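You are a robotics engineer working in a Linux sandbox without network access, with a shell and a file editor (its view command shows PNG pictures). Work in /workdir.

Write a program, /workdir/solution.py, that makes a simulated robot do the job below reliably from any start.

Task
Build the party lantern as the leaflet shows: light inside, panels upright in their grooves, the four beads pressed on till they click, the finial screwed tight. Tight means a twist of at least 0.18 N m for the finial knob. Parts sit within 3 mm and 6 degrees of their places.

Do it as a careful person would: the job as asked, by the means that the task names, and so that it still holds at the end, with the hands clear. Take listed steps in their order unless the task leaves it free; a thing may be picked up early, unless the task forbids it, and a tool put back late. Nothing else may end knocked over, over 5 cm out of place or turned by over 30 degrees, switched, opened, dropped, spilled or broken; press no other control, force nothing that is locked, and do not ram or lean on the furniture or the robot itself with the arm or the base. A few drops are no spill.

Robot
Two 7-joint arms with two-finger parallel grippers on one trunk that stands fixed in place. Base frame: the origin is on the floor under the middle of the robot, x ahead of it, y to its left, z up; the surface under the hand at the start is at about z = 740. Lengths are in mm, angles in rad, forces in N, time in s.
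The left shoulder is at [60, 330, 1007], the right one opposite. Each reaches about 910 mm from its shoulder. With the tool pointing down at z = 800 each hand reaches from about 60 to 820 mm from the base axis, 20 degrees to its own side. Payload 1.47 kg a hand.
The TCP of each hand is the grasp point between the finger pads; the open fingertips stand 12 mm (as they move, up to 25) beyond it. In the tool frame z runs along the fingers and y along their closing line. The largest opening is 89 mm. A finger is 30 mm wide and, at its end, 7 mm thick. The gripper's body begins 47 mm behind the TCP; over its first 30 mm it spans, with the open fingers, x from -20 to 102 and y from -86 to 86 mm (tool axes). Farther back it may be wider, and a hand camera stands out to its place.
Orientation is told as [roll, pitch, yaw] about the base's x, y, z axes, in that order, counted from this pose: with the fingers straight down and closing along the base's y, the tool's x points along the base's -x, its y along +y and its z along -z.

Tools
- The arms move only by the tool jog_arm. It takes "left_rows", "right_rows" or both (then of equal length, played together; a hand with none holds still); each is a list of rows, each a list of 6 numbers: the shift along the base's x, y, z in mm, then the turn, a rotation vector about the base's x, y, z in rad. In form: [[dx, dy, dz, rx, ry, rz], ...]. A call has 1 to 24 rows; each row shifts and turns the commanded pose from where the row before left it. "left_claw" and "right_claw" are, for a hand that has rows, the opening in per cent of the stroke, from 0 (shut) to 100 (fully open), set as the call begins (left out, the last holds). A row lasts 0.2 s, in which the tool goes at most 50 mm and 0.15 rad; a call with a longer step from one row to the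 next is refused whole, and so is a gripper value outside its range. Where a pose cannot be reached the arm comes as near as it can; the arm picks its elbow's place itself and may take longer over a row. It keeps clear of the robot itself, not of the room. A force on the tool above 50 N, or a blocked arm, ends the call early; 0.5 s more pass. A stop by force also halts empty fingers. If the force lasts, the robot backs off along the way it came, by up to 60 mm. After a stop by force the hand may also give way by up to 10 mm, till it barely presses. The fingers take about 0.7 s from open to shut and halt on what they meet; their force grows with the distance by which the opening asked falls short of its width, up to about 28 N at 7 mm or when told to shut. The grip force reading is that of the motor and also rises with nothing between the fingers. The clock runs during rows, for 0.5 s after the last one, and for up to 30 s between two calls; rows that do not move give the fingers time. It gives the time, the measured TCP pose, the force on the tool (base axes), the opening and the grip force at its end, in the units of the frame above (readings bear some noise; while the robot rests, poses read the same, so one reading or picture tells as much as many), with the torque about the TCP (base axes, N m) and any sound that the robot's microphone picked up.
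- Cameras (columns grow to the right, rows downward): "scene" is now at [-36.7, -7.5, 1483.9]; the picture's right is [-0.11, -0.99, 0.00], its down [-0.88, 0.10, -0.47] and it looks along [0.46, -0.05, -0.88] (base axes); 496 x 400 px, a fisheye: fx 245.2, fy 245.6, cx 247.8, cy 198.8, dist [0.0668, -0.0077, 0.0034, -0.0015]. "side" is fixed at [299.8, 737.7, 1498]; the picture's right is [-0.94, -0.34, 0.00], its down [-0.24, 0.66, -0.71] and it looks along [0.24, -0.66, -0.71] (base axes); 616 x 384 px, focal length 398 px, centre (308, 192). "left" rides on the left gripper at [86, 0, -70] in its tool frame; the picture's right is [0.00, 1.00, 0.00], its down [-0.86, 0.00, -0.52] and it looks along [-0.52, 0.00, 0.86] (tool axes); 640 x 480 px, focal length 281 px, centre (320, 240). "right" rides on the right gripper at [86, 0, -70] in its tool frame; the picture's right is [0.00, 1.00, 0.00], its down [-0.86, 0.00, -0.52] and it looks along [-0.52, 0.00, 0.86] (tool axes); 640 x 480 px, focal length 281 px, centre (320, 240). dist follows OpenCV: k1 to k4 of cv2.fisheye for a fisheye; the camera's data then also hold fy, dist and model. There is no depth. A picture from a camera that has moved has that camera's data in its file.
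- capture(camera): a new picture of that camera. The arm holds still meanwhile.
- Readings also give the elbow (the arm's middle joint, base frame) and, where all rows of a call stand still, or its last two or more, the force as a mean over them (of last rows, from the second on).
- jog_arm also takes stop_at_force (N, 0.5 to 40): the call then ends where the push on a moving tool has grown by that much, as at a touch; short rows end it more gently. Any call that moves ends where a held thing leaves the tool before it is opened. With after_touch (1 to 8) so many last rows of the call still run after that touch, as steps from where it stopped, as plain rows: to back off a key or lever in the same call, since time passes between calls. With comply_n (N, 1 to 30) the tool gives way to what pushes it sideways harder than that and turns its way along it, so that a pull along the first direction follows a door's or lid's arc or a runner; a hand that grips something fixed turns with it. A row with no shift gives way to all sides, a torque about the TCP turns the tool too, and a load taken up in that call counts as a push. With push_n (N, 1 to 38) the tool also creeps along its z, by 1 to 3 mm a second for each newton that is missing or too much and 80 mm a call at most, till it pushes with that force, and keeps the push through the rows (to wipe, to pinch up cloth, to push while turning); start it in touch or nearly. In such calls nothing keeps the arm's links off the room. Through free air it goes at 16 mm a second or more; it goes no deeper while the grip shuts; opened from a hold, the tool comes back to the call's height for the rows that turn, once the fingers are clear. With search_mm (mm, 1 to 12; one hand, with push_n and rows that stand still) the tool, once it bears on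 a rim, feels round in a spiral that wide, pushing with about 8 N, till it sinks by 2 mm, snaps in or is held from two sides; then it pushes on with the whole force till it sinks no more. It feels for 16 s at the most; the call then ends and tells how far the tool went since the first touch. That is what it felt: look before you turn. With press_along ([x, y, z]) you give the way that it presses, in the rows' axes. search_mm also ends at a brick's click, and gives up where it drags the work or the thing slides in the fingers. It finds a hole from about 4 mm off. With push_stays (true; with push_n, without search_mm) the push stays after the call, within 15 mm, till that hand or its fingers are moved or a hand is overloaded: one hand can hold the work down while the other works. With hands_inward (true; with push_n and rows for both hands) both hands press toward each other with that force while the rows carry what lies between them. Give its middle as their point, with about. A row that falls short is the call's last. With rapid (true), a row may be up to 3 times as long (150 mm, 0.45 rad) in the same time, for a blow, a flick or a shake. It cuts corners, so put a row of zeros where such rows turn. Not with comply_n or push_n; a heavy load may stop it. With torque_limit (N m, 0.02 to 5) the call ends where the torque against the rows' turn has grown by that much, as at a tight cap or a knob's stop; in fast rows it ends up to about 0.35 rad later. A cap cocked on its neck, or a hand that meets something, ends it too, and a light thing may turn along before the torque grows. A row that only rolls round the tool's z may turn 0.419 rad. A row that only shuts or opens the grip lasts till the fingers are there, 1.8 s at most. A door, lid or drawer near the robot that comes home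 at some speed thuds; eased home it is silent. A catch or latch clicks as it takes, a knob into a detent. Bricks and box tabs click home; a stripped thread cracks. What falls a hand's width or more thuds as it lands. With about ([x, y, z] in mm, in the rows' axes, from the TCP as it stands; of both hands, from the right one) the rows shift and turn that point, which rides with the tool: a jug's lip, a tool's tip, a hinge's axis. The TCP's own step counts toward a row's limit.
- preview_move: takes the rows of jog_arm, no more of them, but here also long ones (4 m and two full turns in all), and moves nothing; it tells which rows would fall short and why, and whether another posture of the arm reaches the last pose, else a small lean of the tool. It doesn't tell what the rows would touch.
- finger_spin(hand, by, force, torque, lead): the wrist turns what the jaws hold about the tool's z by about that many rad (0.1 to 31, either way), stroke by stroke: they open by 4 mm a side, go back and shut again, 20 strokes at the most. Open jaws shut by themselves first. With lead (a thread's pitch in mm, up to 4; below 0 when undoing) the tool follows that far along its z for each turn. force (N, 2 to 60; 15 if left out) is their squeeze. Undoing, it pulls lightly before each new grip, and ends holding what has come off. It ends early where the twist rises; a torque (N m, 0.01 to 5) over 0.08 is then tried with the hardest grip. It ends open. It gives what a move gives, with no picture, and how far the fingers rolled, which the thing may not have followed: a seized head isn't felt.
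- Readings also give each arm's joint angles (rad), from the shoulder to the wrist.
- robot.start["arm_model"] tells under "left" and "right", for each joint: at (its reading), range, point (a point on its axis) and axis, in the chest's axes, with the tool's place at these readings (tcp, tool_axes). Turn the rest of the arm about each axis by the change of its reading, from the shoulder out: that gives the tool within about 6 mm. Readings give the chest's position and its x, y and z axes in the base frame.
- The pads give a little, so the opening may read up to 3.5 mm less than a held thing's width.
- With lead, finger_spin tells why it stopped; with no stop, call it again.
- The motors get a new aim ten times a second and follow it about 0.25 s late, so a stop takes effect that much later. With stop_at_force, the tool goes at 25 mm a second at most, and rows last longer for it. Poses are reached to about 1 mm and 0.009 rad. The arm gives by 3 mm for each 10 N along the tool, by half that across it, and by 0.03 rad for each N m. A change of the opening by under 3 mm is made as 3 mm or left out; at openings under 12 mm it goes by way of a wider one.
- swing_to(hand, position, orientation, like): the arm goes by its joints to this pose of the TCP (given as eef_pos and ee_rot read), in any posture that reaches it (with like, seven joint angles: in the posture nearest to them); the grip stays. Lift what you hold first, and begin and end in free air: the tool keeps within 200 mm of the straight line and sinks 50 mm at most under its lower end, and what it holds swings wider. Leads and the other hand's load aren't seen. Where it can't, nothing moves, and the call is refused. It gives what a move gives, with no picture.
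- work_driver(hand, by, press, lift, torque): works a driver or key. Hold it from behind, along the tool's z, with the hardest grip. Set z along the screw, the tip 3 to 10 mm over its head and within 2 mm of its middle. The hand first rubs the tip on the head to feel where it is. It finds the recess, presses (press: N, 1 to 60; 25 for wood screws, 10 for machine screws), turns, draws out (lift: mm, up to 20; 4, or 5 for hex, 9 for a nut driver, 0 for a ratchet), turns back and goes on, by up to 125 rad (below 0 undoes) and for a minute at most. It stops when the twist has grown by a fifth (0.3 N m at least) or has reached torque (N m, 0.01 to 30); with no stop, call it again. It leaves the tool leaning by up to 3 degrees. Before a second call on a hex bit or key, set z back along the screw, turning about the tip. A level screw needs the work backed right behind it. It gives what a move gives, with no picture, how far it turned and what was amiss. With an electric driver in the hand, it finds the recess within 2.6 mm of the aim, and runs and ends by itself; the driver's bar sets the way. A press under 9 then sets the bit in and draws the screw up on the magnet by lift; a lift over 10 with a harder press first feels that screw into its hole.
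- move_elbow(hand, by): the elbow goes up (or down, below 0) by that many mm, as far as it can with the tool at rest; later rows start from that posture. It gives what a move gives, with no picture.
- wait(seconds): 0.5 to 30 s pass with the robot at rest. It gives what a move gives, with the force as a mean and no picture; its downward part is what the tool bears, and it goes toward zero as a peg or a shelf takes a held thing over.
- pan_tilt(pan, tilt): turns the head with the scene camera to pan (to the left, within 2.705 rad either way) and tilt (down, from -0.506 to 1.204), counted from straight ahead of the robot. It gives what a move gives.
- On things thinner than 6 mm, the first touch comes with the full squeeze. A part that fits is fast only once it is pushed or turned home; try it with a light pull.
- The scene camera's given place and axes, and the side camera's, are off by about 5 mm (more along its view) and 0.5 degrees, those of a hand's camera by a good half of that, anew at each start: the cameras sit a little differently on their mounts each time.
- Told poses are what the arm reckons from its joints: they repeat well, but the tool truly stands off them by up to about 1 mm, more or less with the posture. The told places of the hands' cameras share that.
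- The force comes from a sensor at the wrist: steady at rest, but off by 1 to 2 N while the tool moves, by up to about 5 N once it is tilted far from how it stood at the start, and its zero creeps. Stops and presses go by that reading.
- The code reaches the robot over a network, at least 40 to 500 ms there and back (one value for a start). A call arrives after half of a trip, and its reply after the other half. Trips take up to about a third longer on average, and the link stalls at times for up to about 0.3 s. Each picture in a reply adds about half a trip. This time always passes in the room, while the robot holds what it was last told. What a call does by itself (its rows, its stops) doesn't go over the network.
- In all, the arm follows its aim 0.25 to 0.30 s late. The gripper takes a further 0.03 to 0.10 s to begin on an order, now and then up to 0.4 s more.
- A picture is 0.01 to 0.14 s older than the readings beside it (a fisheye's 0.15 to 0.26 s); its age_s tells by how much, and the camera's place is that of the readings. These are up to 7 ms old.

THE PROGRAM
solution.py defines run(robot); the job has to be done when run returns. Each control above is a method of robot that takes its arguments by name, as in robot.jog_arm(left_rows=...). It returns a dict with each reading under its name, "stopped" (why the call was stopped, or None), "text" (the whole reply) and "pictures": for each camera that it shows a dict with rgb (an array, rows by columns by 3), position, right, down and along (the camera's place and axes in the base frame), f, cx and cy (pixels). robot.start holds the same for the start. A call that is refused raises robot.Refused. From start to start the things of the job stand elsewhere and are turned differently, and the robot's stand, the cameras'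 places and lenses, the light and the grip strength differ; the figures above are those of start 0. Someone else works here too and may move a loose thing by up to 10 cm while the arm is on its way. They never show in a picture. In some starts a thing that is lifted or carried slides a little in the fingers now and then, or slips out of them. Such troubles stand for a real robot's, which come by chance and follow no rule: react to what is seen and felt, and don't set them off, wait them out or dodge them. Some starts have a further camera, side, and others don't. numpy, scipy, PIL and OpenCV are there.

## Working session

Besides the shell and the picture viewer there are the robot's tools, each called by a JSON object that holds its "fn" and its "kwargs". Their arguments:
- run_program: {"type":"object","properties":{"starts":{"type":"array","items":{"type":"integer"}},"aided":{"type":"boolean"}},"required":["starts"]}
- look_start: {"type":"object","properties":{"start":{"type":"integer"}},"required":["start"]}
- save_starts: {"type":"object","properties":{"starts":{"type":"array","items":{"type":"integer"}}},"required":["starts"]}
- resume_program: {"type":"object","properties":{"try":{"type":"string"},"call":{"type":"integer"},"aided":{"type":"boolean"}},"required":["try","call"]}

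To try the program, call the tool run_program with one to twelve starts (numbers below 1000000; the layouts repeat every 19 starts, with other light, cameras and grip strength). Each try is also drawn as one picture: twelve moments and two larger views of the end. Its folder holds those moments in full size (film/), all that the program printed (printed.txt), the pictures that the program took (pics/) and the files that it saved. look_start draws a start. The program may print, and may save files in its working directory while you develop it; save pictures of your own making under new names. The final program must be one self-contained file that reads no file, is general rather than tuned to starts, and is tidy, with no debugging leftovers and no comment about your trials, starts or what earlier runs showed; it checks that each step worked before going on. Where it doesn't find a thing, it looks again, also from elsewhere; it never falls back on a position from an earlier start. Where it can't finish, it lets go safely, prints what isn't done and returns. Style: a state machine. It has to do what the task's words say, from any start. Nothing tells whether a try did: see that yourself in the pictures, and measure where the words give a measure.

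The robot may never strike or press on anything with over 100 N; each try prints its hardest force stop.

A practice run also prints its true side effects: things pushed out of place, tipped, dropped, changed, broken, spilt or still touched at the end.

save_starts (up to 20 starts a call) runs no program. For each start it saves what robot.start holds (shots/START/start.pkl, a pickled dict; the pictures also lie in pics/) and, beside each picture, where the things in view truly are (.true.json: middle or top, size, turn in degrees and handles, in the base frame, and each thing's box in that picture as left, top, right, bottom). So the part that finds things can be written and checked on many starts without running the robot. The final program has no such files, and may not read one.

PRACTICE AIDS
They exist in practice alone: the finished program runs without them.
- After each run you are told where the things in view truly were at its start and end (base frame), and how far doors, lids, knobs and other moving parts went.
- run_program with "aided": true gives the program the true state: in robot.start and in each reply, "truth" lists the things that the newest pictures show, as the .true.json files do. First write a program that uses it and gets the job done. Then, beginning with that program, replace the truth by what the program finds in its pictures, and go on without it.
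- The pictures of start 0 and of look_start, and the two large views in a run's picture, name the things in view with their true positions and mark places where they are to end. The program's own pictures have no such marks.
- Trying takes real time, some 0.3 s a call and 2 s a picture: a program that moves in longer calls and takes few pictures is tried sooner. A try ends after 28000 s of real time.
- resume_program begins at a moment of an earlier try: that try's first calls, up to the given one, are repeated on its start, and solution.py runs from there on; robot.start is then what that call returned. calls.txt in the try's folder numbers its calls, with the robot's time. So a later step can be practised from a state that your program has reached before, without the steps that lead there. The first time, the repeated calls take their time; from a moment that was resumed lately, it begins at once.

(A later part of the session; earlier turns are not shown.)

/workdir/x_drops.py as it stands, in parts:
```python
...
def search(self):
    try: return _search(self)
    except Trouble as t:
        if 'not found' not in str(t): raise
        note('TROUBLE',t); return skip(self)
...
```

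```bash
cd /workdir; cat > t38.py <<'E'
import glob,re,numpy as np
for f in sorted(glob.glob('runs/0[12][0-9]*/log.txt')):
    if f<'runs/014': continue
    last={}; no=0; st=''
    for l in open(f):
        if l.startswith('=='): st=l.split()[1]+' '+' '.join(l.split()[10:-3])
        if l.startswith('     plan') and l.rstrip().endswith(' no'): no+=1
        if 'REFUSED' in l: print(f[5:16],l[:200].strip())
        m=re.search(r'-> t[\d.]+ (\[.*?\]) (\[.*?\]).* j7 ([-0-9.,]*)',l)
        if m and re.search('_rows|hand=',l):
            h='left' if re.search('left_rows|hand=left',l) else 'right'; j=np.array(m[3].split(','),float); p=last.get(h,j)
            if (j[5]<0)!=(p[5]<0): print(f[5:16],l.split()[:2],st,h,m[2],p,'->',j)
            last[h]=j
    if no>3: print(f[5:16],'no x',no)
E
python3 t38.py | cut -c1-230 | sed 's/  */ /g' | head -60
```

```text
014_start20 ['356', 'jog_arm'] carry bead left [0 1.1 2.1] [ 1.92 -0.36 -0.94 2.77 -0.48 0.66 -1.74] -> [ 0.43 0.61 0.38 2.95 -0.17 -1.44 -0.31]
014_start20 ['364', 'jog_arm'] inspect bead left [0.007 0.005 2.0] [ 0.44 0.62 0.39 2.95 -0.16 -1.44 -0.32] -> [ 1.66 -0.06 -0.67 2.16 -0.03 1.02 -0.18]
014_start21 ['422', 'jog_arm'] carry finial right [-0.003 1.1 -2.6] [ 1.05 -0.03 -0.71 2.5 -0.25 0.98 -0.4 ] -> [ 2.15 -0.73 -2.23 2.87 -0.3 -0.96 -0.7 ]
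014_start21 ['429', 'jog_arm'] inspect finial right [-0.002 0 3.1] [ 2.16 -0.72 -2.23 2.87 -0.29 -0.96 -0.69] -> [ 0.47 -0.89 -0.64 2.2 -0.48 1.7 0.03]
014_start28 ['465', 'jog_arm'] carry finial right [0.002 1.1 -2.6] [ 0.15 -0.72 -0.84 3.03 -0.39 0.72 0.18] -> [ 1.85 -0.95 -2.13 2.79 -0.37 -0.79 -0.93]
014_start28 ['472', 'jog_arm'] inspect finial right [0 0.003 -3.0] [ 1.83 -0.94 -2.11 2.8 -0.36 -0.78 -0.94] -> [ 0.34 -0.83 -0.59 2.21 -0.42 1.65 -0.24]
014_start29 ['348', 'jog_arm'] carry bead left [-0.003 1.1 2.1] [ 0.15 0.48 0.7 2.02 -0.45 0.79 -2.07] -> [-0.81 1.15 1.22 2.58 0. -0.58 -1.3 ]
014_start29 ['355', 'jog_arm'] inspect bead left [0.01 -0.009 1.8] [-0.81 1.15 1.22 2.58 0.01 -0.58 -1.3 ] -> [-0.08 0.47 0.87 1.7 -0.39 1.16 -0.46]
014_start29 ['444', 'jog_arm'] approach finial right [-0.014 0.52 2.8] [ 0.01 0.42 -0.11 1.86 0.06 0.87 -1.1 ] -> [ 0.4 0.35 -0.43 2.33 0.12 -0.02 0.2 ]
014_start29 ['453', 'jog_arm'] carry finial right [-0.01 -0.585 -1.6] [ 0.39 0.35 -0.42 2.33 0.12 -0.01 0.19] -> [ 0.73 0.43 -0.47 1.99 -0.44 0.99 -1. ]
014_start32 ['388', 'jog_arm'] carry finial right [0 1.0 -3.1] [-0.14 0.46 -0.04 1.83 0.18 1.41 -0.27] -> [-1.32 -0.82 1.83 2.76 -0. -0.68 0.96]
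014_start32 ['396', 'jog_arm'] inspect finial right [-0.002 -0.002 1.9] [-1.45 -0.97 2.01 2.72 0.07 -0.78 1.04] -> [-0.42 -0.63 -0.14 2.24 -0.08 1.53 0.68]
014_start34 ['437', 'jog_arm'] carry finial right [0.004 1.1 -3.1] [-0.13 0.56 -0.21 1.7 0.22 1.23 0.18] -> [-1.87 -0.81 2.16 2.72 0.03 -0.99 0.76]
014_start34 ['444', 'jog_arm'] inspect finial right [-0.002 0.002 2.2] [-1.86 -0.8 2.16 2.73 0.02 -0.99 0.76] -> [-0.34 -0.64 -0.19 2.24 -0.11 1.52 0.47]
017_start24 no x 20
017_start26 ['501', 'jog_arm'] carry finial right [0.005 1.1 2.6] [-0.58 -0.1 0.22 2.6 0.45 0.85 0.77] -> [-1.44 -1.16 1.81 2.88 -0.13 -0.56 1.52]
017_start26 ['508', 'jog_arm'] inspect finial right [0.002 -0.002 1.6] [-1.45 -1.15 1.82 2.88 -0.11 -0.56 1.5 ] -> [-0.53 -0.62 -0.05 2.24 -0.03 1.53 0.93]
017_start33 ['412', 'jog_arm'] carry finial right [0 1.1 -2.1] [ 0.96 -1.04 -0.79 2.66 -0.15 0.77 0.16] -> [ 1.67 -1.13 -2.03 2.79 -0.67 -0.23 -1.06]
017_start33 ['420', 'jog_arm'] inspect finial right [0 -0.002 -2.6] [ 1.66 -1.13 -2.03 2.8 -0.66 -0.23 -1.06] -> [ 0.68 -1.02 -0.69 2.19 -0.59 1.81 -0.47]
017_start36 ['420', 'jog_arm'] carry finial right [-0.005 1.1 -2.1] [ 1.37 0.02 -0.65 2.48 0.23 0.96 0.4 ] -> [ 2.01 -0.91 -1.93 2.74 -0.53 -0.45 -0.81]
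017_start36 ['428', 'jog_arm'] inspect finial right [-0.002 -0.002 -2.8] [ 2.14 -1. -2.11 2.7 -0.55 -0.54 -0.9 ] -> [ 0.65 -0.99 -0.69 2.19 -0.58 1.78 -0.21]
017_start39 ['454', 'jog_arm'] carry finial right [0 1.0 2.6] [-0.64 -1.24 1.03 2.7 0.5 0.59 0.27] -> [-1.1 -1.07 1.86 2.9 0.2 -0.26 1.37]
017_start39 ['461', 'jog_arm'] inspect finial right [0.005 -0.007 1.4] [-1.1 -1.06 1.85 2.9 0.2 -0.26 1.36] -> [-0.87 -0.62 0.17 2.23 0.1 1.54 1.04]
018_start3/ no x 8
019_start59 ['403', 'jog_arm'] carry finial right [0.014 1.1 -2.1] [ 1. -0.03 -0.65 2.5 -0.25 0.97 -0.4 ] -> [ 1.88 -1.09 -1.91 2.62 -0.21 -0.22 -1.27]
019_start59 ['410', 'jog_arm'] inspect finial right [0.005 0 -2.7] [ 1.88 -1.09 -1.91 2.63 -0.22 -0.23 -1.26] -> [ 0.46 -0.89 -0.63 2.21 -0.48 1.7 -0.51]
019_start62 no x 15
019_start66 ['413', 'jog_arm'] carry finial right [0.005 1.1 -3.1] [-0.23 -0.57 -0.31 3.04 0.15 0.69 -0.19] -> [-1.71 -0.84 2.25 2.76 0.28 -0.99 0.74]
019_start66 ['420', 'jog_arm'] inspect finial right [-0.003 0.002 2.0] [-1.71 -0.83 2.25 2.76 0.28 -0.98 0.74] -> [-0.73 -0.62 0.07 2.24 0.04 1.52 0.45]
019_start71 ['394', 'jog_arm'] carry finial right [-0.007 1.1 3.1] [-0.32 -0.51 0.49 2.88 0.36 1.01 1.61] -> [-0.22 -0.87 0.73 2.92 -0.05 -0.07 0.67]
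019_start71 ['395', 'jog_arm'] carry finial right [0.002 1.1 -3.1] [-0.22 -0.87 0.73 2.92 -0.05 -0.07 0.67] -> [ 0.43 -0.01 0.17 2.79 -2.39 0.82 2.87]
022_start10 ['557', 'jog_arm'] approach finial right [0.005 0.524 2.9] [ 0.38 0.45 -0.49 1.9 0.27 0.86 0.3 ] -> [ 0.47 0.36 -0.49 2.34 0.13 -0.01 0.21]
022_start10 ['566', 'jog_arm'] carry finial right [0.002 -0.579 2.1] [ 0.5 0.37 -0.52 2.34 0.14 -0.01 0.23] -> [ 0.1 0.78 -0.29 1.35 0.64 1.48 0.68]
022_start11 ['385', 'jog_arm'] carry bead right [0.007 1.1 -2.1] [ 1.64 0.26 -0.53 2.25 0.2 0.67 -2.1 ] -> [ 1.86 -0.9 -1.52 2.44 0.34 -0.01 -1.4 ]
022_start11 ['393', 'jog_arm'] inspect bead right [0 -0.003 -2.7] [ 2.05 -1.22 -1.86 2.43 0.15 -0.21 -1.59] -> [ 0.32 -0.81 -0.58 2.22 -0.41 1.65 -0.54]
022_start13 ['451', 'jog_arm'] carry bead right [-0.002 0.92 -2.6] [ 0.91 -0.53 -0.92 2.75 -0.34 0.03 -0.62] -> [ 1.67 -0.76 -1.96 2.76 -0.23 -0.47 -0.89]
022_start13 ['458', 'jog_arm'] inspect bead right [-0.004 -0.007 -3.0] [ 1.67 -0.76 -1.95 2.76 -0.22 -0.46 -0.89] -> [ 0.32 -0.81 -0.58 2.21 -0.41 1.66 -0.31]
022_start13 ['581', 'jog_arm'] carry finial right [0.016 1.0 -2.6] [ 0.34 0.35 -0.43 2.05 0.12 1.14 -0.15] -> [ 1.8 -1.41 -1.68 2.48 0.64 -0.66 -1.99]
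022_start13 ['588', 'jog_arm'] inspect finial right [0.01 -0.01 -3.0] [ 1.8 -1.42 -1.67 2.47 0.66 -0.66 -2. ] -> [-0.17 -0.66 -0.29 2.24 -0.19 1.55 -0.5 ]
022_start15 ['385', 'jog_arm'] carry bead right [0.005 0.925 -2.6] [0.74 0.3 0.1 2.14 0.22 0.72 1.37] -> [ 1.55 -0.89 -1.87 2.66 0.01 -0.32 -1.21]
022_start15 ['392', 'jog_arm'] inspect bead right [0.003 -0.002 -2.9] [ 1.55 -0.89 -1.87 2.66 0. -0.31 -1.2 ] -> [ 0.19 -0.76 -0.51 2.22 -0.35 1.61 -0.5 ]
022_start4/ ['293', 'jog_arm'] reach panel left [0.642 0.145 -2.3] [ 1.08 -0.48 -1.16 2.72 -0.17 0.1 0.77] -> [ 1.77 -0.47 -1.87 2.75 -0.06 -0.23 0.57]
022_start4/ ['303', 'jog_arm'] carry panel left [0 -0.082 -1.6] [ 1.38 -0.41 -1.41 2.69 -0.04 -0.01 0.68] -> [ 0.45 -0.58 -0.48 2.61 -0.2 1.06 1.72]
022_start5/ no x 20
023_start0/ ['582', 'jog_arm'] approach finial right [0 0.516 -2.6] [ 0.3 0.13 0.07 2.28 -0.01 0.73 0.72] -> [ 0.17 0.11 0.34 2.52 1.33 -0.02 -1.38]
023_start0/ ['585', 'jog_arm'] reach finial right [0.002 0.515 -2.6] [ 0.17 0.12 0.33 2.52 1.33 -0.03 -1.36] -> [ 0.43 0.28 0.05 2.35 2.06 0.01 -2.1 ]
023_start0/ ['588', 'jog_arm'] grasp finial right [0 0.517 -2.6] [ 0.43 0.28 0.05 2.35 2.06 0.01 -2.1 ] -> [ 0.31 0.18 0.2 2.44 1.68 -0.02 -1.71]
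023_start0/ ['589', 'jog_arm'] grasp finial right [0.002 0.517 -2.6] [ 0.31 0.18 0.2 2.44 1.68 -0.02 -1.71] -> [ 0.31 0.11 0.19 2.52 1.36 0. -1.41]
023_start1/ ['677', 'jog_arm'] carry bead right [-0.007 1.1 3.1] [ 0.92 -0.63 -0.39 2.77 -1.27 0.6 0.41] -> [-1.78 -1.03 2.09 2.81 0.01 -1.17 0.99]
023_start1/ ['684', 'jog_arm'] inspect bead right [-0.005 0 2.2] [-1.78 -1.03 2.08 2.81 0. -1.17 1. ] -> [ 0.17 -0.76 -0.5 2.23 -0.34 1.6 0.71]
023_start1/ ['779', 'jog_arm'] carry finial right [-0.005 1.1 2.6] [-0.55 -1.15 0.96 2.74 0.28 0.52 0.43] -> [-1.08 -1.16 1.7 2.89 -0.39 -0.26 1.85]
023_start1/ ['786', 'jog_arm'] inspect finial right [0 0.005 1.3] [-1.07 -1.16 1.71 2.9 -0.35 -0.26 1.83] -> [-0.48 -0.62 -0.09 2.23 -0.06 1.52 1.25]
023_start17 ['467', 'jog_arm'] carry finial right [0.002 1.1 -3.1] [0.42 0.02 0.29 2.48 0.22 0.96 0.41] -> [-1.01 -1.17 1.93 2.73 0.1 -0.51 1.36]
023_start17 ['474', 'jog_arm'] inspect finial right [-0.141 0.026 1.8] [-1.05 -1.11 1.99 2.73 0.26 -0.52 1.2 ] -> [-0.51 -0.77 0.03 2.35 0.09 1.43 0.87]
023_start2/ ['564', 'jog_arm'] carry finial right [-0.003 1.1 -2.1] [ 1.35 -0.04 -1.02 2.49 -0.24 0.99 -0.38] -> [ 1.83 -1.02 -2.02 2.73 -0.67 -0.29 -0.91]
023_start2/ ['571', 'jog_arm'] inspect finial right [-0.012 0 -2.7] [ 1.83 -1.02 -2.02 2.74 -0.65 -0.29 -0.91] -> [ 0.7 -1.02 -0.7 2.17 -0.59 1.82 -0.37]
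023_start9/ ['464', 'jog_arm'] carry bead right [-0.002 0.928 -2.6] [ 0.53 -0.62 -0.37 2.89 0.25 0.1 -1.22] -> [ 1.37 -0.98 -1.68 2.92 0.31 -0.47 -1.5 ]
023_start9/ ['471', 'jog_arm'] inspect bead right [-0.004 -0.002 -2.9] [ 1.36 -0.97 -1.67 2.93 0.29 -0.47 -1.47] -> [-0.11 -0.67 -0.34 2.23 -0.21 1.56 -0.67]
023_start9/ ['680', 'jog_arm'] carry finial right [0.002 1.1 3.1] [-0.56 -0.56 0.13 3.03 0.49 0.75 -0.44] -> [-0.18 0.8 0.75 2.62 0.56 -1.46 -0.41]
023_start9/ no x 260
```

```bash
cd /workdir; grep -E "FORCED|LOST|TROUBLE|inspected|plan " runs/023_start14/log.txt | grep -v "forced drop" | cut -c1-150 | tail -36
```

```text
     plan light right 11.16 lean 90.00 0.80 (340.0,-62.3,786.4 y-139.1 t15.0) (410.7,-302.3,787.6 y-120.0 t63.1) ok
     inspected light (414.6,-298.8,749.0 y-1.0 t0.0) 0.92 0.81 headroom 0.00
     plan light right 0.64 lean 0.00 0.00 (414.6,-298.8,782.0 y-166.0 t0.0) (427.0,26.0,802.0 y-89.6 t0.1) ok
     plan post left 1.21 lean 0.00 0.50 (475.5,184.8,849.0 y-178.8 t0.0) (481.7,81.4,860.8 y-179.6 t0.1) ok
     FORCED DROP post 0.90 (482.0,81.7,919.3 y-179.7 t0.1)
     inspected post (481.6,83.0,769.0 y27.1 t0.0) 0.83 0.77 headroom 0.00
     plan post left 0.78 lean 0.00 0.00 (481.6,83.0,869.0 y-152.9 t0.0) (482.1,82.6,860.3 y-179.6 t0.1) ok
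     plan post left 0.55 lean 0.00 0.00 (355.6,182.3,849.0 y-178.8 t0.0) (372.7,81.6,860.7 y-179.8 t0.2) ok
     FORCED DROP post 0.60 (355.6,180.3,918.5 y-179.4 t0.3)
     plan post left 0.52 lean 0.00 0.00 (359.8,167.6,849.0 y-169.9 t0.0) (372.6,82.0,860.5 y-179.8 t0.0) ok
     plan post left 0.58 lean 0.00 0.00 (415.5,183.5,849.0 y-178.8 t0.0) (372.8,-27.9,860.5 y180.0 t0.1) ok
     FORCED DROP post 30 (377.7,-5.1,918.9 y179.5 t0.2)
     inspected post (377.2,-0.7,773.7 y90.0 t37.5) 0.75 0.78 headroom -1.61
     plan post left 5.72 lean 30.00 1.10 (375.0,57.2,865.7 y90.3 t7.5) (372.8,-37.9,868.8 y90.0 t30.1) ok
     plan post left 0.63 lean 0.00 0.00 (295.6,181.1,849.0 y91.2 t0.0) (483.5,-27.4,860.9 y90.1 t0.1) ok
     FORCED DROP post 15 (473.7,-17.9,919.1 y90.2 t0.3)
     inspected post (599.5,103.0,750.0 y-131.8 t90.0) 0.64 0.91 headroom -9.00
     plan post left 10.56 lean 90.00 5.80 (577.5,78.4,770.0 y48.2 t0.0) (552.3,219.6,779.0 y60.0 t0.0) ok
     inspected post (598.4,102.0,750.5 y-136.1 t83.8) 0.74 0.88 headroom -0.46
     plan post left 4.62 lean 90.00 1.30 (541.3,29.5,780.5 y-130.0 t9.0) (561.3,235.2,779.0 y60.0 t0.0) ok
     inspected post (514.6,153.6,759.0 y60.6 t90.0) 0.94 0.93 headroom 0.00
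     plan post left 1.35 lean 90.00 1.10 (559.3,232.8,779.0 y-119.4 t0.0) (517.6,182.5,779.0 y150.0 t0.0) ok
     inspected post (535.0,172.2,759.0 y150.5 t90.0) 0.95 0.93 headroom 0.00
     plan post left 1.38 lean 90.00 1.10 (518.4,181.6,779.0 y150.5 t0.0) (559.3,231.8,779.0 y-120.0 t0.0) ok
     inspected post (515.5,154.8,759.0 y60.3 t90.0) 0.98 0.88 headroom 0.00
     plan post left 1.35 lean 90.00 1.10 (560.6,233.9,779.0 y-119.7 t0.0) (517.6,182.5,779.0 y150.0 t0.0) ok
     inspected post (534.4,172.6,759.0 y150.0 t90.0) 0.95 0.93 headroom 0.00
     plan post left 1.38 lean 90.00 1.10 (518.0,182.1,779.0 y150.0 t0.0) (559.3,231.8,779.0 y-120.0 t0.0) ok
     inspected post (570.0,248.7,759.0 y-119.8 t90.0) 0.98 0.93 headroom 0.00
     plan post left 1.35 lean 90.00 1.10 (560.5,232.2,779.0 y-119.8 t0.0) (517.6,182.5,779.0 y150.0 t0.0) ok
     inspected post (439.9,226.5,759.0 y-29.3 t90.0) 0.96 0.93 headroom 0.00
     plan post left 1.38 lean 90.00 1.10 (519.2,181.9,779.0 y150.7 t0.0) (559.3,231.8,779.0 y-120.0 t0.0) ok
     TROUBLE the post has left the fingers
     inspected post (592.6,252.8,750.0 y-107.2 t90.0) 0.90 0.93 headroom 0.00
     plan post left 1.41 lean 90.00 1.10 (587.0,234.7,770.0 y-107.2 t0.0) (517.6,182.5,779.0 y150.0 t0.0) ok
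     LOST post
```

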